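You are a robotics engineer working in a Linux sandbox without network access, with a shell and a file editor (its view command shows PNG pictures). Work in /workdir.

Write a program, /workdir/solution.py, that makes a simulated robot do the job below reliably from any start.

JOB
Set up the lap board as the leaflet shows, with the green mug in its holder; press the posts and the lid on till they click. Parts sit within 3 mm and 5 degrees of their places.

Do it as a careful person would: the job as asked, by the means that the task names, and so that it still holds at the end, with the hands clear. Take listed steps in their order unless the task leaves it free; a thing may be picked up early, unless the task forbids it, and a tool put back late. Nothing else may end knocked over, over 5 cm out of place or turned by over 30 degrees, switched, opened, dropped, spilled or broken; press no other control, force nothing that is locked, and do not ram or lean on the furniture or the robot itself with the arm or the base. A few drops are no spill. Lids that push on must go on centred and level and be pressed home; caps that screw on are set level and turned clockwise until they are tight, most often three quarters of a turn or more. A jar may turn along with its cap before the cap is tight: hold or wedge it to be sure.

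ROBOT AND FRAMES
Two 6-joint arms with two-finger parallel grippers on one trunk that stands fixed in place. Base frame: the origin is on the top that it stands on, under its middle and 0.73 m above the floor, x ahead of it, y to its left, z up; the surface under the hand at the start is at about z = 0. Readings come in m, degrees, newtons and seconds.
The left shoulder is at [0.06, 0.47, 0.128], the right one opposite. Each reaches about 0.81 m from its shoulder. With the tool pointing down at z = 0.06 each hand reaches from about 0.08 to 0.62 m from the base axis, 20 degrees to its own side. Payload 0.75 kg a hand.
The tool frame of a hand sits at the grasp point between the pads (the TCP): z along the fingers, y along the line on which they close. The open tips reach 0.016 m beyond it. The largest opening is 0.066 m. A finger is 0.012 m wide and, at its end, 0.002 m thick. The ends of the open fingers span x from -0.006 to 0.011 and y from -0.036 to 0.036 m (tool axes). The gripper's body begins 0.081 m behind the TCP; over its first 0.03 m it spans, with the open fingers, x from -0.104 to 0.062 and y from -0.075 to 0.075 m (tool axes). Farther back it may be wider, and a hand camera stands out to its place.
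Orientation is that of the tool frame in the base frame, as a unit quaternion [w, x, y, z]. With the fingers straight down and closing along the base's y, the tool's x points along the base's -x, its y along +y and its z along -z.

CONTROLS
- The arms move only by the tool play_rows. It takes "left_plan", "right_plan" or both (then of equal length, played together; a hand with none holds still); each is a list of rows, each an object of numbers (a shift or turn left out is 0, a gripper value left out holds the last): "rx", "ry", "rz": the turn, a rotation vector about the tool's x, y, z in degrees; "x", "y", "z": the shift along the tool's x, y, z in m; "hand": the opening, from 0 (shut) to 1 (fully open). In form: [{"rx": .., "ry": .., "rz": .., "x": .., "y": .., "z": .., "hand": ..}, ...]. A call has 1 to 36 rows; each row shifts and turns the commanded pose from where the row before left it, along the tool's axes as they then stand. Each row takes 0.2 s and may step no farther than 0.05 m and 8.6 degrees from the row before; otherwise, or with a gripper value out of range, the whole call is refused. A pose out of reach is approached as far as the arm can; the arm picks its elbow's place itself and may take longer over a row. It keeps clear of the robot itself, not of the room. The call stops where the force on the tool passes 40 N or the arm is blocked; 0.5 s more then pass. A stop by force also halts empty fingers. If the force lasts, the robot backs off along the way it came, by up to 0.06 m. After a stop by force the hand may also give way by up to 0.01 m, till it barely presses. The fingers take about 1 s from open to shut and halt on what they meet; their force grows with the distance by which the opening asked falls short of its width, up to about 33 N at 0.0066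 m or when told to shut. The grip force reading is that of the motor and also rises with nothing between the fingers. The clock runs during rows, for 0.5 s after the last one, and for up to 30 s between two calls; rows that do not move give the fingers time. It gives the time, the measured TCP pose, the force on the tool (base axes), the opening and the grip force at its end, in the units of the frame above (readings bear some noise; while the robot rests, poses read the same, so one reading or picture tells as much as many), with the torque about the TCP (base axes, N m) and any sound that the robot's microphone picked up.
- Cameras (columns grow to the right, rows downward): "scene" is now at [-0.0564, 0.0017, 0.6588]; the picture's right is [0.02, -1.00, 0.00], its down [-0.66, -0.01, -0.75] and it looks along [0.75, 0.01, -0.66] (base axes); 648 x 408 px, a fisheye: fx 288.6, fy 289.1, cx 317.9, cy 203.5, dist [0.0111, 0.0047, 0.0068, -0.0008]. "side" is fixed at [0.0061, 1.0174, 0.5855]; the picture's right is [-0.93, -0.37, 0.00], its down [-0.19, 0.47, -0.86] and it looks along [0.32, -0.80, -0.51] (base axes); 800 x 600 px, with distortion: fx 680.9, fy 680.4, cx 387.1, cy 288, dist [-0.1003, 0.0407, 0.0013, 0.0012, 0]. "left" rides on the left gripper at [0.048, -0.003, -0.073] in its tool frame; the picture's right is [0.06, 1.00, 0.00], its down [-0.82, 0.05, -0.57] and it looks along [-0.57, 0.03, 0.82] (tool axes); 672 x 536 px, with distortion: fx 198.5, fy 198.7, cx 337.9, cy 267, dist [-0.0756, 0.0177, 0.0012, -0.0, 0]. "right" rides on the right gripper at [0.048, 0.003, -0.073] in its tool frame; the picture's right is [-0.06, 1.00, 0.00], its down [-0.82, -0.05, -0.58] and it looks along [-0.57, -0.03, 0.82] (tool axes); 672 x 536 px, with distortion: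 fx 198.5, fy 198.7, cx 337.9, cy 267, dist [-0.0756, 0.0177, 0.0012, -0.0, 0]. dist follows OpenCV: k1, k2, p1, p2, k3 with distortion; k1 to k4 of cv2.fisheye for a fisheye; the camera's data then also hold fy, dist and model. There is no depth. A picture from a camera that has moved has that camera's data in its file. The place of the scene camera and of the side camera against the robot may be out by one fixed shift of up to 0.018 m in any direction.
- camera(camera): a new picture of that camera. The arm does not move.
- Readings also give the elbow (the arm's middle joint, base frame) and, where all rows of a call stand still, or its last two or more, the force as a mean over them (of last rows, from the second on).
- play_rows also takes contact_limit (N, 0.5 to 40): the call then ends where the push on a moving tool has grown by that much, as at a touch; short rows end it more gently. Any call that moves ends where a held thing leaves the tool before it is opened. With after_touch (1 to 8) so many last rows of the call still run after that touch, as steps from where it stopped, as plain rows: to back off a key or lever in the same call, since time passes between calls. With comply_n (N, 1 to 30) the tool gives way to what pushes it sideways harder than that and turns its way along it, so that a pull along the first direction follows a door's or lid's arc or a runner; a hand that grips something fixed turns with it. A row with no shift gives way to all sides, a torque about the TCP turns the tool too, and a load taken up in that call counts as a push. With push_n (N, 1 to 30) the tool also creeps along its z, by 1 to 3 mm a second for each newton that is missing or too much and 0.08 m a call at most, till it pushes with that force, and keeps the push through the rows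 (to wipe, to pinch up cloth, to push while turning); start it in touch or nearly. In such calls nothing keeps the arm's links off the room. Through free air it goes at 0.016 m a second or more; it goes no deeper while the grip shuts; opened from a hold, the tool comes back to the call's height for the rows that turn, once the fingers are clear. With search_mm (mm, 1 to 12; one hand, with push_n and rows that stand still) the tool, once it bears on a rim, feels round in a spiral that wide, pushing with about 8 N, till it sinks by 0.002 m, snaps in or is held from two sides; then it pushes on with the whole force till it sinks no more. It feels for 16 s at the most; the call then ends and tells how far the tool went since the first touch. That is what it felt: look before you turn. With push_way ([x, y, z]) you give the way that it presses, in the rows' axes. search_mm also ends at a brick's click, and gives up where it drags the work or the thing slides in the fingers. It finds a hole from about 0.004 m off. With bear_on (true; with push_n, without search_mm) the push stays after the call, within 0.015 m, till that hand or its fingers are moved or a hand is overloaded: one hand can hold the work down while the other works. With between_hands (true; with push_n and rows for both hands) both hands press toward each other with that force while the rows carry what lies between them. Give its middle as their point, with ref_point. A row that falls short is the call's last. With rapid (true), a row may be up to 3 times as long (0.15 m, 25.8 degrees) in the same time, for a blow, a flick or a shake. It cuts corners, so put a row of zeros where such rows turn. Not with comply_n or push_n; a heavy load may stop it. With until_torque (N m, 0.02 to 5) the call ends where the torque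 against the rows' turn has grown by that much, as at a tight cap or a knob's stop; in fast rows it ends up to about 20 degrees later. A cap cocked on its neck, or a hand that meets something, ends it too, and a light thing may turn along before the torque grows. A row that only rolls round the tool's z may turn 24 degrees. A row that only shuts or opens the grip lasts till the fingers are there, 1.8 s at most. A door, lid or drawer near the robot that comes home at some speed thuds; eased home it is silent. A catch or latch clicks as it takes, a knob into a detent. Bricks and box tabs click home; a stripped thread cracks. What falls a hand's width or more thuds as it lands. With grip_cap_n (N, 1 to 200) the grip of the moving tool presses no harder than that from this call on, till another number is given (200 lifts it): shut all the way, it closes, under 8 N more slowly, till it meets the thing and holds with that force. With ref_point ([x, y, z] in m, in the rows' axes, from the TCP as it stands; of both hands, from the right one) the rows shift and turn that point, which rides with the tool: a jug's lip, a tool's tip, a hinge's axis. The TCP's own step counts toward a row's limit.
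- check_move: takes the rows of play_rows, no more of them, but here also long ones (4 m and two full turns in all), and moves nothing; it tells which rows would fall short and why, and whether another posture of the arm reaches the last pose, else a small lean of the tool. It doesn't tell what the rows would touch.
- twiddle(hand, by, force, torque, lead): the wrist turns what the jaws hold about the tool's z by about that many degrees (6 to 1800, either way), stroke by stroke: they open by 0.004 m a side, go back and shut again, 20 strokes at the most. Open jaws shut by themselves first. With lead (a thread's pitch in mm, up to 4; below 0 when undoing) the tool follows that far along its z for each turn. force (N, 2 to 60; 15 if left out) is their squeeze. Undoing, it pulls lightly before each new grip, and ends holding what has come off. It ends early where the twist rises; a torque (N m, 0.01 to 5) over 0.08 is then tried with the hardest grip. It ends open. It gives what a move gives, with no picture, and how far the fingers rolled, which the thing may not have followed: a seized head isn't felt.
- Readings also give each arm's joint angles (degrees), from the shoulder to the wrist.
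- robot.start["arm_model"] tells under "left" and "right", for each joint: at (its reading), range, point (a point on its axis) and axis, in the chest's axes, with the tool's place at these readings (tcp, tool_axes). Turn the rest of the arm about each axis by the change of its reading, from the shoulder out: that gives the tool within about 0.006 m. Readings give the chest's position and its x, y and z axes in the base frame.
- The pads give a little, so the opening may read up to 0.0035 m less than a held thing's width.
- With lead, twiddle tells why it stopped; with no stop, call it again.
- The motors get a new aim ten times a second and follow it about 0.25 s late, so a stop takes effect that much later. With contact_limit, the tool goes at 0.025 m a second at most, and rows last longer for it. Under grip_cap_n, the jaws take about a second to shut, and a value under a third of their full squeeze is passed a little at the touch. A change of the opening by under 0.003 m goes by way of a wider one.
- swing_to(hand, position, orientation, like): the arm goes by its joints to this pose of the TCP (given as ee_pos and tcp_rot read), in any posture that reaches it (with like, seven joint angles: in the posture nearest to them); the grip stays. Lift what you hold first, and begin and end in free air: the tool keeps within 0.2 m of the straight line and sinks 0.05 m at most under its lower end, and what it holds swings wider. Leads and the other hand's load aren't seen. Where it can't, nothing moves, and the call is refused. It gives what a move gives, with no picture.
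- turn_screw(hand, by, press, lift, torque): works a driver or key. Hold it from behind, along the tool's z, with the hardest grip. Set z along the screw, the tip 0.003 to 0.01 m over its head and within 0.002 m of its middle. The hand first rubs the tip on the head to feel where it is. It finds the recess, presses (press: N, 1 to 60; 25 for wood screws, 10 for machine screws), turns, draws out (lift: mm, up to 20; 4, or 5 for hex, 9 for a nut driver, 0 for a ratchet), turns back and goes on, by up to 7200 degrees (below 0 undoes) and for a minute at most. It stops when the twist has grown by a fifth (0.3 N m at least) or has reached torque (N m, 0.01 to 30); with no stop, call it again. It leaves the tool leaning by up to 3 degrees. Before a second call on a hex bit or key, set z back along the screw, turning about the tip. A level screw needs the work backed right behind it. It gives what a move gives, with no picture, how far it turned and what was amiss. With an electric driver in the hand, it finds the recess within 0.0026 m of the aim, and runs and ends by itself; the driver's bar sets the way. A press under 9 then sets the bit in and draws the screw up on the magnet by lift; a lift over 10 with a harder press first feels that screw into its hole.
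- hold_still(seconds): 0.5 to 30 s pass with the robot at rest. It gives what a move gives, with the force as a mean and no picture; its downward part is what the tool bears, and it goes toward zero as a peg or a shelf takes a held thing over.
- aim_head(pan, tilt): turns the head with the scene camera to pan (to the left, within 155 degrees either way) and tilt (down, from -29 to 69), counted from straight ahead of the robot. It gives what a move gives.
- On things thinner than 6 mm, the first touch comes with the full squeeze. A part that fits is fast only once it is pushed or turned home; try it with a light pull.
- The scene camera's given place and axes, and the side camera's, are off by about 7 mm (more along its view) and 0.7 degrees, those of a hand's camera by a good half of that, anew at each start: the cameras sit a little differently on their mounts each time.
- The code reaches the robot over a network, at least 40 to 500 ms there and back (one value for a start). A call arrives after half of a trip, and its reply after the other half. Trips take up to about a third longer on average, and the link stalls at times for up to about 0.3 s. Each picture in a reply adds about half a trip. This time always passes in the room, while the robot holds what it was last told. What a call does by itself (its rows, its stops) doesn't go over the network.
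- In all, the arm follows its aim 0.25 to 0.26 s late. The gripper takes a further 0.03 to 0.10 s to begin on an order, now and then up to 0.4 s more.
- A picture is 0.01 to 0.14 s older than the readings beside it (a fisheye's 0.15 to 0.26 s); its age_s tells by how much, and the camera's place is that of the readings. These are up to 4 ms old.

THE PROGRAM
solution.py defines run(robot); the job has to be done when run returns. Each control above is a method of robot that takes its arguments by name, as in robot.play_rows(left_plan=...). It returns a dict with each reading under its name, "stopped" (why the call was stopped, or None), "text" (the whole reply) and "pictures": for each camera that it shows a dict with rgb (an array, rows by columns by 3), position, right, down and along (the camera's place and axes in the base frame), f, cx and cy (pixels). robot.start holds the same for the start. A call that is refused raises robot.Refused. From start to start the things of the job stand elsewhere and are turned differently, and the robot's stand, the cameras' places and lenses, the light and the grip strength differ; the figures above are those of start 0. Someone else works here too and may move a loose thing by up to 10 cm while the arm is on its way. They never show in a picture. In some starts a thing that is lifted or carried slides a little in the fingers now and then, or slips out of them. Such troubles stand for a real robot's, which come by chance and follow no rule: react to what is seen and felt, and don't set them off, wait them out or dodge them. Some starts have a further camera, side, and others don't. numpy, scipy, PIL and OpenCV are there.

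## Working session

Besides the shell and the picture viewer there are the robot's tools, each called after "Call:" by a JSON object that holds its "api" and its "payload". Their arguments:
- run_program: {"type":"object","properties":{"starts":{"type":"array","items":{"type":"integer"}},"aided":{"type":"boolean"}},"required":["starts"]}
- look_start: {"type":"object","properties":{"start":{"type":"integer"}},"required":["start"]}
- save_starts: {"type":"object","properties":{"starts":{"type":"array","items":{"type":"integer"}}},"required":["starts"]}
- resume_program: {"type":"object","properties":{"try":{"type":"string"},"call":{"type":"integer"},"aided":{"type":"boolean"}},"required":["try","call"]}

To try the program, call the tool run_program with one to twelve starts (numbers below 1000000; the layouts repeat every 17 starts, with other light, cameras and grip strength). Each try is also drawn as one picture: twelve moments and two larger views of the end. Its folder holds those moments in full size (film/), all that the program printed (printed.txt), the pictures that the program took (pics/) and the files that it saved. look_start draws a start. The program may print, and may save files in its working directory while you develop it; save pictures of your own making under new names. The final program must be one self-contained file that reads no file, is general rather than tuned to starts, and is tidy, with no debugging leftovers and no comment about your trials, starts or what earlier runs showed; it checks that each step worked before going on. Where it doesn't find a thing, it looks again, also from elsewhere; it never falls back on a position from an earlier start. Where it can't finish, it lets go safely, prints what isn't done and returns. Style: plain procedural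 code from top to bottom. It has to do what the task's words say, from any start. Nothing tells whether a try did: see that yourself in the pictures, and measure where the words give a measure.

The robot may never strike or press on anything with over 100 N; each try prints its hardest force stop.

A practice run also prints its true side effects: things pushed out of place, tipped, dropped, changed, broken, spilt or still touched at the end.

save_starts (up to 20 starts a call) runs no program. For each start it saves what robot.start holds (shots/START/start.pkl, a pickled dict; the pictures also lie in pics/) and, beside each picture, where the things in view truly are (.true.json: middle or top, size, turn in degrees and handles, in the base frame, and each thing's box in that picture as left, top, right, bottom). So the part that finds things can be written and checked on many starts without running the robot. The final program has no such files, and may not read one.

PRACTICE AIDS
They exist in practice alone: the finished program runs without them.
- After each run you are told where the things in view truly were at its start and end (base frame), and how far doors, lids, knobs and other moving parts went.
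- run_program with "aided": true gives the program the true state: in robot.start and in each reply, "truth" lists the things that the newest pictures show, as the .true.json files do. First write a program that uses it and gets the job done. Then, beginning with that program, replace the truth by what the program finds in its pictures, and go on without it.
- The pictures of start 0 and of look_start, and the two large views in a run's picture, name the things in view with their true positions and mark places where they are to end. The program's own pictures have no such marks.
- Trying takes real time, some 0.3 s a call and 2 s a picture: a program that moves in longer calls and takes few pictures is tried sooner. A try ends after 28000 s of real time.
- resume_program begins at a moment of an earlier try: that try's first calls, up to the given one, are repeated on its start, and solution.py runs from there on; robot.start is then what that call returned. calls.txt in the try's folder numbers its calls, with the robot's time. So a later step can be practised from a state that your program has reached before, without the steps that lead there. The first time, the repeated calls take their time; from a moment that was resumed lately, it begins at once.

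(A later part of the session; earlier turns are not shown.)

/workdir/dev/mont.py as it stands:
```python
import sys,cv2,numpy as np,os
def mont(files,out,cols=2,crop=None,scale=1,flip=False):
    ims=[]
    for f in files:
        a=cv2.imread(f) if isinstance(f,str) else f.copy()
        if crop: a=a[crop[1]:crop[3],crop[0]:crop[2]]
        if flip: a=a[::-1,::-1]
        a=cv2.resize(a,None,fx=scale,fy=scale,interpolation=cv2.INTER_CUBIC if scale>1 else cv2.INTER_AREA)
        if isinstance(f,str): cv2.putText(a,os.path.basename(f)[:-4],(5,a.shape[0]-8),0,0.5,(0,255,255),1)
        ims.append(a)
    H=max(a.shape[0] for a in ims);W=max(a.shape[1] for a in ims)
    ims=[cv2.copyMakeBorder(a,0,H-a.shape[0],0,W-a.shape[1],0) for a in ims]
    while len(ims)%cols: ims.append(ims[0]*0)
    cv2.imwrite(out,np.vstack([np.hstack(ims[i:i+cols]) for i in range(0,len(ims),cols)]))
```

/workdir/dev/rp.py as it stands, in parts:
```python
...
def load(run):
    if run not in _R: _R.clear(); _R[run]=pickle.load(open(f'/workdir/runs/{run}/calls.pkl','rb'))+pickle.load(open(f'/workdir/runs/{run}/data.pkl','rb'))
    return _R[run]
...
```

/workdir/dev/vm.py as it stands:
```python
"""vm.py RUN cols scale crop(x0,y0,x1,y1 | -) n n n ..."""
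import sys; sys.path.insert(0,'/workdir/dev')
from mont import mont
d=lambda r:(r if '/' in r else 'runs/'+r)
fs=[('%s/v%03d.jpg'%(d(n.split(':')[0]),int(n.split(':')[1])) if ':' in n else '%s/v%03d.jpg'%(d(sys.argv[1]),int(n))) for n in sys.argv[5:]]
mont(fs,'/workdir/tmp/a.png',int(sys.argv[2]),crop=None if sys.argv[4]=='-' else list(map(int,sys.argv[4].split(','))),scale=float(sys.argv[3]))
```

View /workdir/runs/018_start123/film.png

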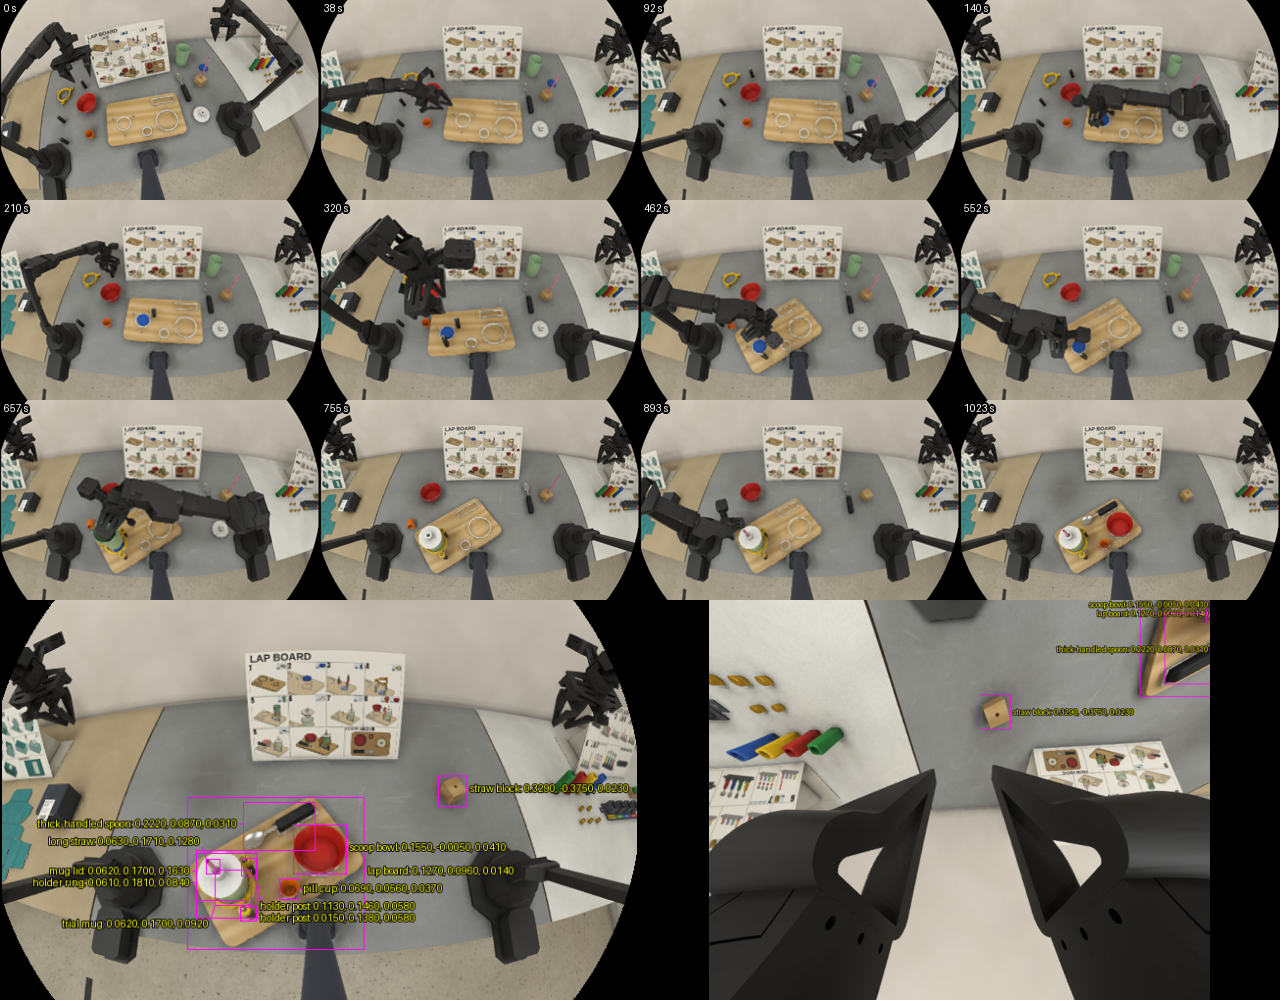

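```bash
cd /workdir && awk -F'[][ ]' '$2>=128 && $2<=235' runs/018_start123/log.txt | grep -v -E "fit (leaflet|block|bowl|mug|ring|pad|cup|straw|lid|spoon) " | cut -c1-185
```

```text
[129 218] LOOK left v129
[129 218]   fit post share 0.96 n 70 moved [ 1.5 -0.9  0.1 -0.1 -1.7  0.1] ERR [-0.9 -3.7  2. ] yaw 0.0 tilt 1.5/0 z [0.066, 0.145]
[129 218]   fit post share 0.97 n 71 moved [ 0.4 -0.8  2.1 -0.1 -0.9  0.1] ERR [ 0.1 -4.   0.8] yaw 0.0 tilt 0.8/0 z [0.066, 0.145]
[129 218] PLACE left board
[130 223]     move l 20 at [134.   68.2  87.8] miss [ 0.1 -2.1  0.6] [-0.02  0.31 -0.56 -0.03  0.25 -0.48] F [-0.3 -0.5  0.8] open 18.5
[132 224] LOOK left v132
[132 224]   fit post share 0.98 n 66 moved [ 0.   0.   0.  -0.   0.1 -0. ] ERR [-1.8 -3.5  1.7] yaw 0.0 tilt 0.1/1 z [0.049, 0.128]
[132 224]   fit post share 0.99 n 61 moved [-0.9  0.1  1.4  0.1  0.9  0. ] ERR [-0.8 -3.7  0.3] yaw 0.0 tilt 0.9/1 z [0.049, 0.128]
[132 224]   fit board share 1.00 n 207 moved [ 0.1 -0.1 -1.8  0.  -0.1 -0. ] ERR [-0.1 -3.9 -0.7] yaw 0.3 tilt 0.2/0 z [0.0, 0.028]
[133 226]     move l 2 at [133.7  69.4  76.5] miss [-0.3 -0.6  0.6] [ 0.01 -0.21  0.18 -0.13 -0.37  0.23] F [0.2 0.5 1.5] open 18.6
[134 227]     move l 2 at [133.4  69.9  75.2] miss [-0.6 -0.2  0.7] [-0.03 -0.14  0.05 -0.12 -0.08  0.12] F [-0.3 -0.5  4.1] open 18.5
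[134 227]    settle 2 miss [-0.7 -0.4  1. ] [-0.2  0.1 -0.1] bias [-0.11  0.11 -0.13 -0.1   0.09  0.09]
[136 228] LOOK left v136
[136 228]   fit post share 0.44 n 78 moved [ 0.7 -0.2  0.   0.   6.2  0.1] ERR [-0.8 -4.1 18.9] yaw 0.0 tilt 6.3/1 z [0.018, 0.098]
[136 228]   fit post share 0.79 n 80 moved [0.5 0.1 9.1 0.1 3.3 0. ] ERR [-0.3 -4.  10.1] yaw 0.0 tilt 3.4/1 z [0.018, 0.098]
[136 228]   fit board share 1.00 n 200 moved [ 0.  -0.2  0.2  0.  -0.2 -0.1] ERR [-0.2 -4.2  1.4] yaw 0.3 tilt 0.2/0 z [0.0, 0.028]
[137 230]     move l 2 at [133.8  70.7  74. ] miss [-0.1  0.9 -6.1] [ 0.18  0.85 -0.01 -0.39  0.04  0.29] F [ 0.6 -5.7 -6.9] open 18.5
[138 231]     move l 2 at [135.   71.4  74.4] miss [ 1.3  1.3 -5.4] [ 0.22  0.57  0.27 -0.01 -0.27  0.32] F [ 1.8 -7.2 -7.2] open 18.5
[139 232]     move l 2 at [134.9  71.5  74.8] miss [ 1.2  1.3 -5. ] [ 0.25  0.6   0.14 -0.14 -0.07  0.33] F [ 1.1 -2.4 -8.5] open 18.5
[140 233]     move l 2 at [134.6  71.5  77.2] miss [ 0.8  1.3 -2.7] [ 0.2   0.4  -0.06 -0.15  0.3   0.08] F [ 1.2 -2.4 -8.8] open 18.5
[141 234]     move l 2 at [132.7  70.   80. ] miss [-1.  -0.1 -0.1] [-0.06 -0.02  0.04 -0.17 -0.05 -0.24] F [ 1.3 -4.9 -6.4] open 18.5
[142 236]     move l 2 at [132.6  70.   80.1] miss [-0.9  0.   0.1] [-0.01 -0.03  0.02 -0.25  0.01 -0.11] F [-0.9 -0.8 -6.5] open 18.5
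[143 237]     move l 2 at [132.7  70.   80.1] miss [-0.8  0.  -0. ] [-0.18 -0.01  0.04  0.16 -0.01 -0.1 ] F [-1.  -0.5 -6.3] open 18.5
[143 237]    settle 7 miss [-0.8  0.  -0.3] [ 0.  -0.1 -0.1] bias [ 0.1   0.94  0.02 -0.44  0.07  0.28]
[143 237] SEAT left
[144 238]     move l 4 at [132.   71.   74.3] miss [-1.6  1.   9.9] [-0.33 -1.19 -0.3   0.19  1.17 -0.29] F [-2.4  6.  13.3] open 18.5
[145 239]     press 3 2 miss [-1.3  0.6  9.8] [-0.3 -0.3  0. ] F [-1.1  3.8  8.4] open 18.5 clicked False
[146 240]     press 10 2 miss [-1.3  0.7  9.9] [-0.3 -0.3  0. ] F [-1.7  5.5 15.4] open 18.5 clicked False
[147 242]     press 14 2 miss [-1.3  0.7  9.9] [-0.4 -0.3 -0. ] F [-1.9  4.2 19.5] open 18.5 clicked False
[148 243]     press 18 2 miss [-1.3  0.6 10. ] [-0.5 -0.3 -0.1] F [-1.8  6.2 21.5] open 18.5 clicked False
[149 244]     press 22 2 miss [-1.3  0.6  9.9] [-0.5 -0.3 -0.1] F [-2.   6.1 25.5] open 18.5 clicked False
[150 245]     press 3 3 miss [ 0.2 -0.  -0.4] [ 0.1 -0.1 -0.1] F [-0.6 -1.3 -5.3] open 18.5 clicked False
[151 246]     press 0 1 miss [0.2 0.2 0.1] [ 0.1 -0.1 -0.1] F [ 0.3  2.7 -6.2] open 18.5 clicked False
[151 246] IS_FAST left
[152 248]     move l 4 at [133.1  72.1  81.8] miss [ 0.8  1.  -2.1] [ 0.09  0.16  0.21  0.1  -0.13  0.06] F [ 0.6 -1.8 -9.8] open 18.5
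[153 249]     move l 3 at [134.4  71.2  93.8] miss [ 0.9  1.2 -2.6] [-0.14  0.37  0.04  0.59  0.22 -0.41] F [  0.6  -2.2 -10.9] open 18.5
[154 250]     move l 1 at [133.1  71.3  94.9] miss [-0.5  1.3 -1.5] [-0.1   0.17  0.04  0.1   0.29 -0.11] F [  1.1  -2.6 -10.1] open 18.5
[156 251] LOOK left v156
[156 251]   fit post share 0.88 n 89 moved [ 5.6 -0.   0.  -0.   1.6  0.3] ERR [-4.  -3.5  6.3] yaw 0.0 tilt 1.8/5 z [0.039, 0.12]
[156 251]   fit post share 0.99 n 90 moved [ 1.9  0.   7.8 -0.2  4.5  0. ] ERR [-0.8 -4.2  1.5] yaw 0.0 tilt 4.7/5 z [0.039, 0.12]
[156 251]   fit board share 0.41 n 205 moved [ -4.7 -10.1   3.4  -0.6   0.1   2.4] ERR [  3.2 -15.8  -7.7] yaw 1.6 tilt 0.6/5 z [-0.003, 0.056]
[157 254]     move l 4 at [134.3  68.8 105.8] miss [ 0.3 -1.1  1.4] [ 0.06  0.04 -0.34 -0.06  0.18 -0.15] F [-0.6  0.4 -4.3] open 18.5
[159 255] LOOK left v159
[159 255]   fit post share 0.99 n 94 moved [ 0.1 -0.1  0.   0.   7.9 -0.1] ERR [-0.6 -3.7  2.5] yaw 0.0 tilt 7.9/9 z [0.047, 0.13]
[159 255]   fit post share 0.99 n 94 moved [-1.  -0.   1.9  0.1  9.  -0. ] ERR [ 0.5 -3.9  1. ] yaw 0.0 tilt 9.0/9 z [0.047, 0.13]
[159 255]   fit board share 0.34 n 261 moved [-6.5 10.2  1.3  0.  -0.1  1.4] ERR [  1.8   4.6 -15.6] yaw -0.3 tilt 0.1/9 z [-0.003, 0.067]
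[159 255] TROUBLE place the board is not where it was
[159 255] CLEAR_HAND left
[161 259]     move l 5 at [134.5  70.9 170.5] miss [ 0.3  2.  -6.3] [ 0.21  0.16  0.93 -0.26 -0.55  0.45] F [  0.4  -2.2 -10.5] open 18.6
[161 259] PLACE left
[162 265] TEXT play_rows stopped in row 17 (left hand): the held thing left the tool; the commanded pose is now the measured one stopped in row 17 (left hand): the held thing left the t
[162 265] TROUBLE place stopped in row 17 (left hand): the held thing left the tool; the commanded pose is now the measured one
[162 265] TROUBLE clear_hand stopped in row 17 (left hand): the held thing left the tool; the commanded pose is now the measured one
[162 265] CLEAR_HAND left
[164 268]    fingers (30,) -> 29.9 0.1
[165 269]     move l 5 at [ 62.8 142.6 183.2] miss [ 0.3 -2.   4.8] [ 0.02  0.07 -0.93  0.03  0.62 -0.22] F [ 0.5 -0.3 -1.9] open 29.9
[165 269] PARK left
[167 274]     move l 14 at [261.2 473.1 364.2] miss [-3.4 -1.3  3.5] [-0.83 -1.33  0.31  0.47 -0.65 -0.67] F [ 0.8 -1.2 -3.1] open 29.9
[167 274] CLEAR_HAND right
[168 276] PARK right
[168 276] PARK left
[168 276] PARK right
[168 276] SURVEY
[170 277] LOOK scene v170
[170 277]   fit board share 0.08 n 253 moved [  8.8 -17.4   0.8   0.   -0.   -3.8] ERR [ 67.5 -86.6 -21.2] yaw -13.5 tilt 0.0/13 z [-0.002, 0.075]
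[170 277]   fit board share 0.08 n 253 moved [  8.8 -17.4   0.8   0.   -0.   -3.8] ERR [ 67.5 -86.6 -21.2] yaw -13.5 tilt 0.0/13 z [-0.002, 0.075]
[170 277]   search board (False,) share 0.42 [147.  33.   0.   0.   0.  96.] n 277 ERR [  9.6  -4.2 -22. ] yaw 0.4 tilt 0.0/13 z [-0.002, 0.075] 1.7s
[170 277]   fit post share 1.00 n 31 moved [ 1.3  3.   0.   0.  -0.  -0.1] ERR [ 1.5 -1.4 -0.5] yaw 0.0 tilt 0.0/0 z [0.0, 0.079]
[170 277]   fit post share 0.31 n 29 moved [ 5.5  8.8  0.2 -0.   0.   0.1] ERR [-18.3  -9.8 -17.3] yaw 0.0 tilt 0.0/13 z [0.034, 0.117]
[170 277]   search post (False,) share 0.90 [ 76. 135.   0.   0.   0.   0.] n 24 ERR [  6.6   5.9 -55.5] yaw 0.0 tilt 0.0/13 z [0.053, 0.136] 0.1s
[170 277]   search post (True,) share 0.86 [ 67. 132.  10. -22.  88.  22.] n 34 ERR [ 33.4  21.6 -85.2] yaw 0.0 tilt 90.0/13 z [0.053, 0.136] 0.6s
[170 277]   fit post share 0.82 n 33 moved [-0.3  0.1  0.3  0.   0.   0.4] ERR [ 14.6  11.7 -84.9] yaw 0.0 tilt 90.0/13 z [0.053, 0.136]
[170 277]   fit post share 0.01 n 31 moved [ 2.4  0.8  0.1 -0.   0.  -0. ] ERR [ 60.7 -73.  -17.4] yaw 0.0 tilt 0.0/13 z [0.034, 0.117]
[170 277]   fit post share 0.01 n 31 moved [ 2.4  0.8  0.1 -0.   0.  -0. ] ERR [ 60.7 -73.  -17.4] yaw 0.0 tilt 0.0/13 z [0.034, 0.117]
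[170 277]   search post (False,) share 0.87 [158.  86.  18.   0.   0.   0.] n 28 ERR [  1.1  -2.9 -17.5] yaw 0.0 tilt 0.0/13 z [0.034, 0.117] 0.3s
[170 277] PICK left post
[170 277] APPROACH left post
[171 284]    fingers (44,) -> 44.2 0.1
[171 284]    plan left post cost 1.2 tilt 0 [-0.  0. 38.]
[172 288]     move l 16 at [160.7  85.  131.5] miss [ 2.6 -1.1  5.5] [ 0.28 -0.09 -0.98  0.06  0.84  0.61] F [-0.2  2.7 -0.3] open 44.2
[174 289] LOOK left v174
[174 289]   fit board share 0.06 n 196 moved [ -7.7  -6.9   0.3   0.    0.  -10.2] ERR [ 51.  -76.1 -21.7] yaw -19.9 tilt 0.0/13 z [-0.002, 0.075]
[174 289]   fit post share 0.05 n 81 moved [-3.8  0.2  0.   0.   0.   1.8] ERR [ 29.   22.9 -85.2] yaw 0.0 tilt 90.0/13 z [0.053, 0.136]
[174 289]   fit post share 0.23 n 59 moved [-0.3 -2.5  0.2 -0.   0.   0. ] ERR [  0.9  -5.4 -17.3] yaw 0.0 tilt 0.0/13 z [0.034, 0.117]
[174 289]   search post (False,) share 0.37 [167.  80.  18.   0.   0.   0.] n 59 ERR [ 10.2  -9.  -17.5] yaw 0.0 tilt 0.0/13 z [0.034, 0.117] 0.3s
[174 289]   search post (True,) share 0.37 [143.  85.  28.  22.  88. -22.] n 99 ERR [ 20.6 -22.4 -47.2] yaw 0.0 tilt 90.0/13 z [0.034, 0.117] 1.0s
[174 289]   fit post share 0.33 n 99 moved [ 1.1  0.4  0.6 -0.  -0.   5.2] ERR [  3.1 -12.2 -46.6] yaw 0.0 tilt 90.0/13 z [0.034, 0.117]
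[174 289]   fit post share 0.41 n 108 moved [-0.4  3.9 15.9  0.8 -0.9  2.8] ERR [ 20.2 -18.4 -31.3] yaw 0.0 tilt 89.5/13 z [0.034, 0.117]
[174 289] TROUBLE approach the post is not where it was
[174 289] TROUBLE pick the post is not where it was
[174 289] CLEAR_HAND left
[176 294]     move l 5 at [162.6  85.9 193.3] miss [1.9 1.4 2.7] [ 0.25 -0.75  0.47  0.12 -0.49  0.18] F [-0.4 -0.3 -1.6] open 44.2
[176 294] PARK left
[177 298]     move l 15 at [261.6 474.5 362.8] miss [-3.   0.2  2.6] [-0.13 -0.62 -0.09  0.18  0.14 -0.37] F [ 1.4 -1.   2. ] open 44.2
[177 298] CLEAR_HAND right
[178 300] PARK right
[178 300] PARK left
[178 300] PARK right
[178 300] SURVEY
[180 301] LOOK scene v180
[180 301]   fit board share 0.06 n 256 moved [ 14.4 -18.7   0.6   0.    0.   -2.2] ERR [ 73.2 -87.9 -21.4] yaw -12.0 tilt 0.0/13 z [-0.002, 0.075]
[180 301]   fit board share 0.06 n 256 moved [ 14.4 -18.7   0.6   0.    0.   -2.2] ERR [ 73.2 -87.9 -21.4] yaw -12.0 tilt 0.0/13 z [-0.002, 0.075]
[180 301]   search board (False,) share 0.43 [146.  33.   0.   0.   0.  96.] n 280 ERR [  9.5  -4.2 -22. ] yaw 0.4 tilt 0.0/13 z [-0.002, 0.075] 1.6s
[180 301]   fit post share 0.99 n 31 moved [ 1.3  3.   0.1  0.  -0.  -0.1] ERR [ 1.5 -1.3 -0.4] yaw 0.0 tilt 0.0/0 z [0.0, 0.079]
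[180 301]   fit post share 0.86 n 34 moved [ 0.2 -0.1  0.3  0.  -0.   0.4] ERR [ 33.5  21.8 -84.9] yaw 0.0 tilt 90.0/13 z [0.053, 0.136]
[180 301]   search post (False,) share 0.87 [158.  86.  18.   0.   0.   0.] n 28 ERR [  1.2  -2.9 -17.5] yaw 0.0 tilt 0.0/13 z [0.034, 0.117] 0.1s
[180 301] HUNT post
[181 306]     move l 8 at [384.9 699.3 324.1] miss [ 0.6 -0.3  0.5] [-0.06  0.06 -0.15 -0.05  0.03  0.23] F [-3.1 -1.9 -2.7] open 44.2
[183 308] LOOK left v183
[183 308]   search post (False,) share 0.15 [434. 572.   0.   0.   0.   0.] n 32 ERR [276.4 189.   -0.5] yaw 0.0 tilt 0.0/0 z [0.0, 0.079] 0.1s
[183 308]   search post (True,) share 0.41 [ 541.  573.   10. -127.    0.  127.] n 44 ERR [343.5 189.9 -30.2] yaw 0.0 tilt 90.0/0 z [0.0, 0.079] 0.4s
[183 308]   fit post share 0.39 n 47 moved [ 0.4 -0.   0.   0.  -0.   0.2] ERR [364.9 190.  -30.2] yaw 0.0 tilt 90.0/0 z [0.0, 0.079]
[183 308]   fit post share 0.41 n 46 moved [-6.8 -0.4 -2.1 -0.2 -2.5  0.5] ERR [336.8 189.2 -34.1] yaw 0.0 tilt 92.5/0 z [0.0, 0.079]
[184 311]     move l 8 at [449.8 405.3 325.6] miss [ 0.3 -0.5 -0.2] [-0.04  0.    0.05 -0.04 -0.14 -0.27] F [2.9 0.3 2.6] open 44.2
[186 312] LOOK left v186
[186 312]   search post (False,) share 0.19 [399. 419.   0.   0.   0.   0.] n 22 ERR [240.7  36.1  -0.5] yaw 0.0 tilt 0.0/0 z [0.0, 0.079] 0.1s
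[186 312]   search post (True,) share 0.53 [ 619.   93.   10. -123.    8.  123.] n 33 ERR [421.5   9.6 -65.2] yaw 0.0 tilt 90.0/13 z [0.034, 0.117] 0.5s
[186 312]   fit post share 0.44 n 36 moved [ 2.8  0.9 -0.  -0.  -0.  -2.2] ERR [444.9   6.2 -65.2] yaw 0.0 tilt 90.0/13 z [0.034, 0.117]
[186 312]   fit post share 0.48 n 35 moved [ 0.5 -0.5  0.7 -0.  -0.7 -0.9] ERR [422.1   9.7 -65. ] yaw 0.0 tilt 90.7/13 z [0.034, 0.117]
[187 315]     move l 7 at [315.1 171.8 329.4] miss [ 0.1 -1.1  1.7] [-0.13  0.41 -0.86  0.07  0.56  0.33] F [ 1.1 -2.4  1. ] open 44.2
[189 317] LOOK left v189
[189 317]   search post (False,) share 0.34 [143.  78.  18.   0.   0.   0.] n 32 ERR [-14.7 -11.5 -17.5] yaw 0.0 tilt 0.0/13 z [0.034, 0.117] 0.1s
[189 317]   search post (True,) share 0.42 [148.  85.  28.  85.  58. -85.] n 42 ERR [-24.7 -40.4 -47.2] yaw 0.0 tilt 90.0/13 z [0.034, 0.117] 0.7s
[189 317]   fit post share 0.36 n 39 moved [ 0.5  0.3  0.1  0.  -0.   0.4] ERR [-16.8 -20.5 -47.1] yaw 0.0 tilt 90.0/13 z [0.034, 0.117]
[189 317]   fit post share 0.40 n 42 moved [0.8 0.9 3.3 1.3 0.1 1.7] ERR [-22.9 -39.9 -44.7] yaw 0.0 tilt 91.2/13 z [0.034, 0.117]
[190 320]     move l 6 at [ 93.9  83.7 329.9] miss [-2.6  1.3  1.3] [-0.4  -0.4   0.27  0.08 -0.12 -0.57] F [-0.2 -3.3  1.7] open 44.2
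[192 321] LOOK left v192
[192 321]   search post (False,) share 0.71 [ 71. 119.   0.   0.   0.   0.] n 22 ERR [  2.3 -10.1 -55.5] yaw 0.0 tilt 0.0/13 z [0.053, 0.136] 0.2s
[192 321]   fit post share 0.82 n 24 moved [ 0.3  2.2  2.3  2.3 -0.8 -0. ] ERR [  2.1  -9.5 -53.3] yaw 0.0 tilt 2.4/13 z [0.053, 0.136]
[192 321] PARK left
[193 326]     move l 15 at [262.1 474.2 360.8] miss [-2.5 -0.1  0.6] [-0.27 -0.79  0.47  0.24 -0.34 -0.07] F [0.8 0.2 2.7] open 44.2
[193 326] PICK left post
[193 326] APPROACH left post
[194 329]    fingers (44,) -> 44.2 0.0
[194 329]    plan left post cost 1.5 tilt 5 [ 0.  0. 38.]
[195 333]     move l 16 at [ 79.3 119.  110.5] miss [8.  0.1 2.5] [ 1.08 -0.41  0.01  0.39 -0.04  0.37] F [ 2.6 -1.4  3.4] open 43.5
[197 334] LOOK left v197
[197 334]   fit post share 0.00 n 81 moved [-0.  0.  0.  0.  0.  0.] ERR [-24.6  25.6 -64.2] yaw 0.0 tilt 90.0/12 z [0.033, 0.116]
[197 334]   fit post share 0.02 n 65 moved [ 0.1 -3.1  0.   0.   0.  -0. ] ERR [-55.6  -9.2 -34.5] yaw 0.0 tilt 0.0/12 z [0.033, 0.116]
[197 334]   search post (False,) share 0.35 [  3. 106.   0.   0.   0.   0.] n 80 ERR [-26.5 -23.3 -53.5] yaw 0.0 tilt 0.0/12 z [0.051, 0.134] 0.2s
[197 334]   search post (True,) share 0.56 [117. 116.  28.  15.  89. -15.] n 104 ERR [ 27.8 -22.3 -46.2] yaw 0.0 tilt 90.0/12 z [0.033, 0.116] 0.8s
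[197 334]   fit post share 0.54 n 101 moved [-0.4  0.   0.8 -0.  -0.   0. ] ERR [  7.5 -15.4 -45.4] yaw 0.0 tilt 90.0/12 z [0.033, 0.116]
[197 334]   fit post share 0.59 n 106 moved [-3.1  2.6  9.4  2.1  5.9 -1.2] ERR [ 24.6 -19.8 -37. ] yaw 0.0 tilt 96.3/12 z [0.033, 0.116]
[197 334] TROUBLE approach the post is not where it was
[197 334] TROUBLE pick the post is not where it was
[197 334] CLEAR_HAND left
[199 340]     move l 5 at [ 75.8 119.2 165.3] miss [-0.5  1.  -2. ] [-0.01  0.08  0.29 -0.11 -0.08  0.  ] F [ 0.   0.4 -1.5] open 43.9
[199 340] PARK left
[200 343]     move l 15 at [264.6 471.6 360.1] miss [ 0.  -2.7 -0.2] [-1.02 -0.01  0.05  0.28 -0.04 -1.27] F [ 0.6 -0.6 -2.5] open 43.9
[200 343] CLEAR_HAND right
[201 345] PARK right
[201 345] PARK left
[201 345] PARK right
[201 345] SURVEY
[203 346] LOOK scene v203
[203 346]   fit board share 0.07 n 258 moved [  2.  -13.5   0.3   0.   -0.   -5.1] ERR [  70.7 -115.7  -20.7] yaw -36.9 tilt 0.0/13 z [-0.002, 0.073]
[203 346]   fit board share 0.07 n 258 moved [  2.  -13.5   0.3   0.   -0.   -5.1] ERR [  70.7 -115.7  -20.7] yaw -36.9 tilt 0.0/13 z [-0.002, 0.073]
[203 346]   search board (False,) share 0.49 [136.  68.   0.   0.   0. 118.] n 279 ERR [  9.5  -1.8 -21. ] yaw 0.0 tilt 0.0/13 z [-0.002, 0.073] 2.0s
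[203 346]   search cup (False,) share 0.90 [152. 279.   0.   0.   0.   0.] n 39 ERR [ 0.5 -3.   0. ] yaw 0.0 tilt 0.0/0 z [0.0, 0.038] 0.1s
[203 346]   fit post share 1.00 n 31 moved [ 1.3  3.1  0.   0.  -0.  -0.1] ERR [ 1.5 -1.3 -0.5] yaw 0.0 tilt 0.0/0 z [0.0, 0.079]
[203 346]   fit post share 0.15 n 33 moved [ 4.1  2.4  0.2 -0.   0.   1.9] ERR [-21.1  29.2 -65. ] yaw 0.0 tilt 90.0/13 z [0.033, 0.116]
[203 346]   fit post share 0.15 n 33 moved [ 4.1  2.4  0.2 -0.   0.   1.9] ERR [-21.1  29.2 -65. ] yaw 0.0 tilt 90.0/13 z [0.033, 0.116]
[203 346]   fit post share 0.00 n 26 moved [ 0.6  0.3  0.  -0.   0.   0. ] ERR [  6.7 -54.3 -17.5] yaw 0.0 tilt 0.0/13 z [0.033, 0.116]
[203 346]   search post (False,) share 0.88 [127. 121.  18.   0.   0.   0.] n 30 ERR [  0.5  -3.7 -17.5] yaw 0.0 tilt 0.0/13 z [0.033, 0.116] 0.1s
[203 346]   search post (True,) share 0.78 [119. 117.  28. -23.  88.  23.] n 43 ERR [ 26.8  11.1 -47.2] yaw 0.0 tilt 90.0/13 z [0.033, 0.116] 0.5s
[203 346]   search post (False,) share 0.82 [ 34. 133.   0.   0.   0.   0.] n 27 ERR [  2.7   3.9 -53.5] yaw 0.0 tilt 0.0/13 z [0.052, 0.135] 0.1s
[203 346] PICK left post
[203 346] APPROACH left post
[204 352]    fingers (44,) -> 43.9 0.0
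[204 352]    plan left post cost 1.0 tilt 0 [ 0.  0. 38.]
[205 357]     move l 17 at [127.5 122.5 127.5] miss [-0.   1.2  1.5] [ 0.21 -0.29  0.05 -0.32  0.25  0.35] F [1.7 0.  1.2] open 43.9
[207 359] LOOK left v207
[207 359]   fit board share 0.12 n 160 moved [ 2.6 -7.6 -0.5 -0.  -0.   1.3] ERR [  70.4 -109.8  -21.5] yaw -30.4 tilt 0.0/13 z [-0.002, 0.073]
[207 359]   fit post share 0.01 n 49 moved [-0.6 -2.3  0.   0.  -0.  -0.1] ERR [  2.2   0.5 -53.5] yaw 0.0 tilt 0.0/13 z [0.052, 0.135]
[207 359]   fit post share 0.27 n 67 moved [-0.1  2.6  0.1 -0.  -0.   1.5] ERR [ -0.6  -1.2 -17.4] yaw 0.0 tilt 0.0/13 z [0.033, 0.116]
[207 359]   fit post share 0.00 n 61 moved [-0. -0.  0.  0.  0. -0.] ERR [  5.2 -54.6 -17.5] yaw 0.0 tilt 0.0/13 z [0.033, 0.116]
[207 359]   search post (False,) share 0.34 [128. 113.  18.   0.   0.   0.] n 69 ERR [ -0.  -11.8 -17.5] yaw 0.0 tilt 0.0/13 z [0.033, 0.116] 0.1s
[207 359]   search post (True,) share 0.28 [ 137.  105.   28. -125.    5.  125.] n 104 ERR [-30.6 -17.  -47.2] yaw 0.0 tilt 90.0/13 z [0.033, 0.116] 0.7s
[207 359]   fit post share 0.89 n 73 moved [-0.7  6.7 17.2 -5.6 11.2 -1.3] ERR [-0.4 -5.  -0.3] yaw 0.0 tilt 12.5/13 z [0.033, 0.116]
[207 359]    plan left post cost 1.1 tilt 0 [ 0. -0. 38.]
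[208 362]     move l 5 at [128.4 119.  140.4] miss [ 1.1 -0.9 -2.8] [ 0.1   0.37  0.1   0.02 -0.4   0.05] F [ 0.3 -0.7  1.9] open 43.9
[210 364] LOOK left v210
[210 364]   fit board share 0.11 n 187 moved [ 1.8 -6.1  0.3 -0.1  0.   1.7] ERR [  69.5 -108.3  -20.7] yaw -30.0 tilt 0.1/13 z [-0.002, 0.073]
[210 364]   fit post share 0.05 n 69 moved [-4.1 -3.1  0.2  0.  -0.  -0. ] ERR [ -1.4  -0.2 -53.3] yaw 0.0 tilt 0.0/13 z [0.052, 0.135]
[210 364]   fit post share 0.86 n 70 moved [ 0.3  0.6  0.3  0.  -0.  -0. ] ERR [-0.1 -4.4 -0. ] yaw 0.0 tilt 12.5/13 z [0.033, 0.116]
[211 366]     move l 3 at [128.2 121.3 125.2] miss [ 0.6  0.8 -0.6] [-0.01 -0.08  0.18  0.25 -0.12 -0.13] F [ 0.2 -0.8  1.4] open 43.9
[211 366]    settle 0 miss [ 0.6  0.8 -0.6] [ 0.1 -0.2  0.1] bias [-0.25 -0.   -0.01  0.27  0.13 -0.2 ]
[212 368]     move l 6 at [128.3 120.6  72.7] miss [ 0.7  0.1 -0.5] [ 0.25  0.09  0.02 -0.27  0.01  0.53] F [-0.3 -0.9  0.2] open 43.9
[214 369] LOOK left v214
[214 369]   fit post share 0.95 n 120 moved [ 0.4  0.   0.9 -0.1  0.1  1.5] ERR [ 0.3 -4.3  0.6] yaw 0.0 tilt 12.6/13 z [0.033, 0.116]
[215 370]     move l 2 at [128.7 120.5  72.9] miss [ 0.6 -0.  -0.1] [ 0.03 -0.18  0.26  0.06 -0.44  0.23] F [ 1.5 -3.5 -0.4] open 43.9
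[215 370]    settle 1 miss [ 0.6  0.  -0.3] [-0.4 -0.1 -0.5] bias [-0.15 -0.03  0.09  0.2  -0.02  0.06]
[216 372]    fingers (0,) -> 18.1 33.3
[217 374] TEXT play_rows None heard: pop
[217 374]     move l 10 at [128.4 123.7 143.5] miss [0.5 1.8 0.6] [ 0.21 -0.11  0.02 -0.07  0.44  0.04] F [-0.4  0.5 -1.6] open 18.3
[219 375] LOOK left v219
[219 375]   fit post share 0.97 n 68 moved [-0.3  0.5 -0.   0.6 15.1 -0.4] ERR [ 0.4 -3.3  0.7] yaw 0.0 tilt 11.4/12 z [0.104, 0.187]
[219 375]   fit post share 0.98 n 67 moved [-0.2  0.5 -0.2  0.7 15.  -0.1] ERR [ 0.5 -3.2  0.8] yaw 0.0 tilt 11.4/12 z [0.104, 0.187]
[219 375] PLACE left board
[220 378]     move l 5 at [214.9  17.1  87. ] miss [-0.6  1.3 -0.6] [ 0.02  0.05 -0.03 -0.03  0.44  0.12] F [-1.1  3.9 -0.1] open 18.3
[222 379] LOOK left v222
[222 379]   fit post share 0.96 n 73 moved [-0.   0.   0.   0.   0.2 -0. ] ERR [-0.3 -3.4  0.5] yaw 0.0 tilt 0.1/1 z [0.049, 0.129]
[222 379]   fit post share 0.97 n 73 moved [-0.5  0.1  0.7  0.1  0.8 -0. ] ERR [-0.3 -4.1  0. ] yaw 0.0 tilt 0.7/1 z [0.049, 0.129]
[222 379]   fit board share 0.10 n 152 moved [-1.  -0.7  1.2  0.   0.   3.8] ERR [  69.9 -128.1    2.2] yaw -35.0 tilt 0.0/0 z [0.0, 0.028]
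[222 379] TROUBLE place the board is not where it was
[222 379] CLEAR_HAND left
[224 383]     move l 5 at [215.5  14.4 158. ] miss [-0.4 -0.5 -1.7] [ 0.01  0.32 -0.17 -0.2   0.17  0.27] F [-0.3  0.  -1.7] open 18.3
[224 383] PLACE left
[225 388]     move l 11 at [360.8  31.2  57.5] miss [ 1.1  0.8 -0.1] [ 0.15 -0.16  0.33  0.01 -0.42 -0.29] F [ 0.9 -1.1  0.6] open 18.3
[227 389] LOOK left v227
[227 389]   fit post share 0.98 n 70 moved [ 0.1 -0.   0.  -0.1 -0.1  0.1] ERR [-0.1 -3.1  0.1] yaw 0.0 tilt 0.3/1 z [0.018, 0.097]
[227 389]   fit post share 0.99 n 71 moved [-0.5 -0.   0.8 -0.1  0.6  0.1] ERR [ 0.3 -3.7 -0.5] yaw 0.0 tilt 0.4/1 z [0.018, 0.097]
[228 390]     move l 2 at [359.4  30.9  46.5] miss [-0.4  0.4  0.6] [ 0.11 -0.27  0.35 -0.37 -0.29  0.19] F [ 1.5 -0.2  1.5] open 18.3
[229 392]     move l 2 at [359.7  30.4  44.9] miss [ 0.  -0.1  0.1] [-0.02 -0.05  0.11  0.06 -0.17 -0.06] F [-2.3  3.9  0.4] open 18.3
[229 392]    settle 2 miss [ 0.  -0.1  0.2] [-0.1 -0.1  0. ] bias [ 0.01 -0.11  0.3  -0.01  0.04  0.16]
[231 393] LOOK left v231
[231 393]   fit post share 0.98 n 77 moved [ 0.  0.  0. -0.  0.  0.] ERR [ 0.1 -3.2  0.8] yaw 0.0 tilt 0.1/1 z [0.007, 0.086]
[231 393]   fit post share 0.99 n 78 moved [-0.5  0.   0.7  0.   0.7  0. ] ERR [ 0.6 -3.8  0.3] yaw 0.0 tilt 0.5/1 z [0.007, 0.086]
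[232 394]     move l 2 at [360.4  30.1  42.7] miss [ 0.6 -0.3  0.7] [-0.01 -0.   -0.12  0.17  0.03 -0.05] F [-0.3 -0.1  0.6] open 18.3
[233 396]     move l 2 at [358.8  30.7  42. ] miss [-1.   0.4 -0.5] [ 0.01  0.03 -0.   -0.27  0.24 -0.04] F [ 1.9 -1.  -1.1] open 18.3
[234 397]     move l 2 at [359.8  31.1  42.3] miss [0.2 0.7 0.1] [-0.01 -0.   -0.03  0.2   0.2  -0.07] F [-1.5  0.1  0. ] open 18.3
[235 398]     move l 2 at [360.4  30.1  42.7] miss [ 0.6 -0.3  0.3] [-0.01 -0.01 -0.01  0.14 -0.15 -0.04] F [ 0.6 -0.6 -0.1] open 18.3
```

```bash
cd /workdir && export OMP_NUM_THREADS=1 OPENBLAS_NUM_THREADS=1 && python - <<'E'
import pickle,glob,re
start,calls=pickle.load(open('runs/018_start123/calls.pkl','rb'))
for i in range(132,139): print(i+1,calls[i][0],repr(calls[i][2]['text'][:700] if calls[i][0]=='camera' else [l for l in calls[i][2]['text'].split('\n') if 'left' in l or 'heard' in l]))
E
grep -h -A1 IS_FAST runs/*/log.txt | cut -c1-170; grep -l IS_FAST runs/*/log.txt; grep -h "heard" runs/*/log.txt | sed 's/.*heard/heard/' | cut -c1-40 | sort | uniq -c; python dev/vm.py 018_start123 3 0.6 300,200,1050,900 129 132 136 156 159 219
```

```text
133 play_rows ['left_ee_pos: [0.1405, 0.0651, 0.0848]', 'left_tcp_rot: [0.08, 0.18, 0.98, 0.004]', 'left_ft_force: [0.2, 0.5, 1.5]', 'left_torque: [0.08, 0.01, 0.08]', 'left_opening: 0.0186', 'left_grip_force: 32.2', 'left_joint angles: [83.0, 13.9, 0.0, 100.2, -9.9, 63.9, 66.4]', 'left_elbow: [0.0768, 0.3425, 0.402]', "left joints allow a turn about the tool's z of: [240.0, -100.0]"]
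134 play_rows ['left_ee_pos: [0.1402, 0.0656, 0.0835]', 'left_tcp_rot: [0.08, 0.18, 0.98, 0.004]', 'left_ft_force: [-0.3, -0.5, 4.1]', 'left_torque: [0.06, 0.02, 0.05]', 'left_opening: 0.0185', 'left_grip_force: 33.0', 'left_joint angles: [83.0, 13.9, 0.0, 100.5, -9.9, 63.6, 66.4]', 'left_elbow: [0.0768, 0.3425, 0.402]', "left joints allow a turn about the tool's z of: [240.0, -100.0]"]
135 hold_still ['left_ee_pos: [0.1402, 0.0656, 0.0833]', 'left_tcp_rot: [0.08, 0.18, 0.98, 0.004]', 'left_ft_force: [-0.2, -0.8, 4.0]', 'left_mean force: [-0.06, -1.14, 3.58]', 'left_torque: [0.05, 0.02, 0.03]', 'left_opening: 0.0185', 'left_grip_force: 32.8', 'left_joint angles: [83.0, 14.0, 0.0, 100.5, -9.9, 63.6, 66.4]', 'left_elbow: [0.0768, 0.3425, 0.402]']
136 camera 'taken'
137 play_rows ['left_ee_pos: [0.14, 0.0657, 0.0833]', 'left_tcp_rot: [0.097, 0.181, 0.979, 0.007]', 'left_ft_force: [0.6, -5.7, -6.9]', 'left_torque: [-0.09, 0.1, -0.05]', 'left_opening: 0.0185', 'left_grip_force: 33.0', 'left_joint angles: [84.0, 13.9, 0.0, 100.8, -12.2, 63.4, 68.2]', 'left_elbow: [0.0751, 0.3436, 0.4009]', "left joints allow a turn about the tool's z of: [240.0, -100.0]"]
138 play_rows ['left_ee_pos: [0.141, 0.0661, 0.0841]', 'left_tcp_rot: [0.105, 0.183, 0.978, 0.006]', 'left_ft_force: [1.8, -7.2, -7.2]', 'left_torque: [-0.01, 0.1, -0.03]', 'left_opening: 0.0185', 'left_grip_force: 33.1', 'left_joint angles: [84.3, 13.6, 0.0, 101.2, -13.1, 63.1, 68.8]', 'left_elbow: [0.0714, 0.3423, 0.4057]', "left joints allow a turn about the tool's z of: [240.0, -100.0]"]
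139 play_rows ['left_ee_pos: [0.1409, 0.0662, 0.0845]', 'left_tcp_rot: [0.105, 0.182, 0.978, 0.007]', 'left_ft_force: [1.1, -2.4, -8.5]', 'left_torque: [-0.14, 0.07, -0.07]', 'left_opening: 0.0185', 'left_grip_force: 33.0', 'left_joint angles: [84.3, 13.6, 0.0, 101.2, -13.2, 63.2, 69.0]', 'left_elbow: [0.0714, 0.3423, 0.4057]', "left joints allow a turn about the tool's z of: [240.0, -100.0]"]
[185 266] IS_FAST left
[186 268]     move l 4 at [332.4 -65.8  73.9] miss [ 0.5  0.3 -4.2] [ 0.02  0.36  0.08  0.08 -0.18 -0.12] F [ 0.3 -0.2 -2.9] open 18.8
--
[191 294] IS_FAST left
[192 296]     move l 3 at [ 366.9 -106.4   79.1] miss [ 1.3 -1.2  1.7] [-0.02  0.25 -0.73  0.22  0.18 -0.13] F [ 1.4 -2.9 -0.7] open 18.5
--
[192 310] IS_FAST left
[193 312]     move l 3 at [282.  -55.9  66.7] miss [-1.  -0.1 -3. ] [-0.01  0.35 -0.14 -0.26  0.1   0.33] F [-0.7 -0.6 -2. ] open 18.3
--
[214 337] IS_FAST left
[215 339]     move l 4 at [270.9 -55.4  51.1] miss [-0.4 -0.  -1.9] [-0.03  0.28 -0.2  -0.09  0.14  0.21] F [-0.2 -0.3 -2.1] open 18.3
--
[151 246] IS_FAST left
[152 248]     move l 4 at [133.1  72.1  81.8] miss [ 0.8  1.  -2.1] [ 0.09  0.16  0.21  0.1  -0.13  0.06] F [ 0.6 -1.8 -9.8] open 18.5
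runs/011_start15/log.txt
runs/013_start35/log.txt
runs/016_start103/log.txt
runs/018_start123/log.txt
      3 heard: pop
    255 heard: snap
      1 heard: snap|stops so far: 1, the hardest
      7 heard: thud
      1 heard: thud, thud
      1 heard: thud|stopped in row 10 (left hand
      1 heard: thud|stopped in row 13 (right han
      1 heard: thud|stopped in row 9 (left hand)
      1 heard: thud|stopped in row 9 (right hand
```

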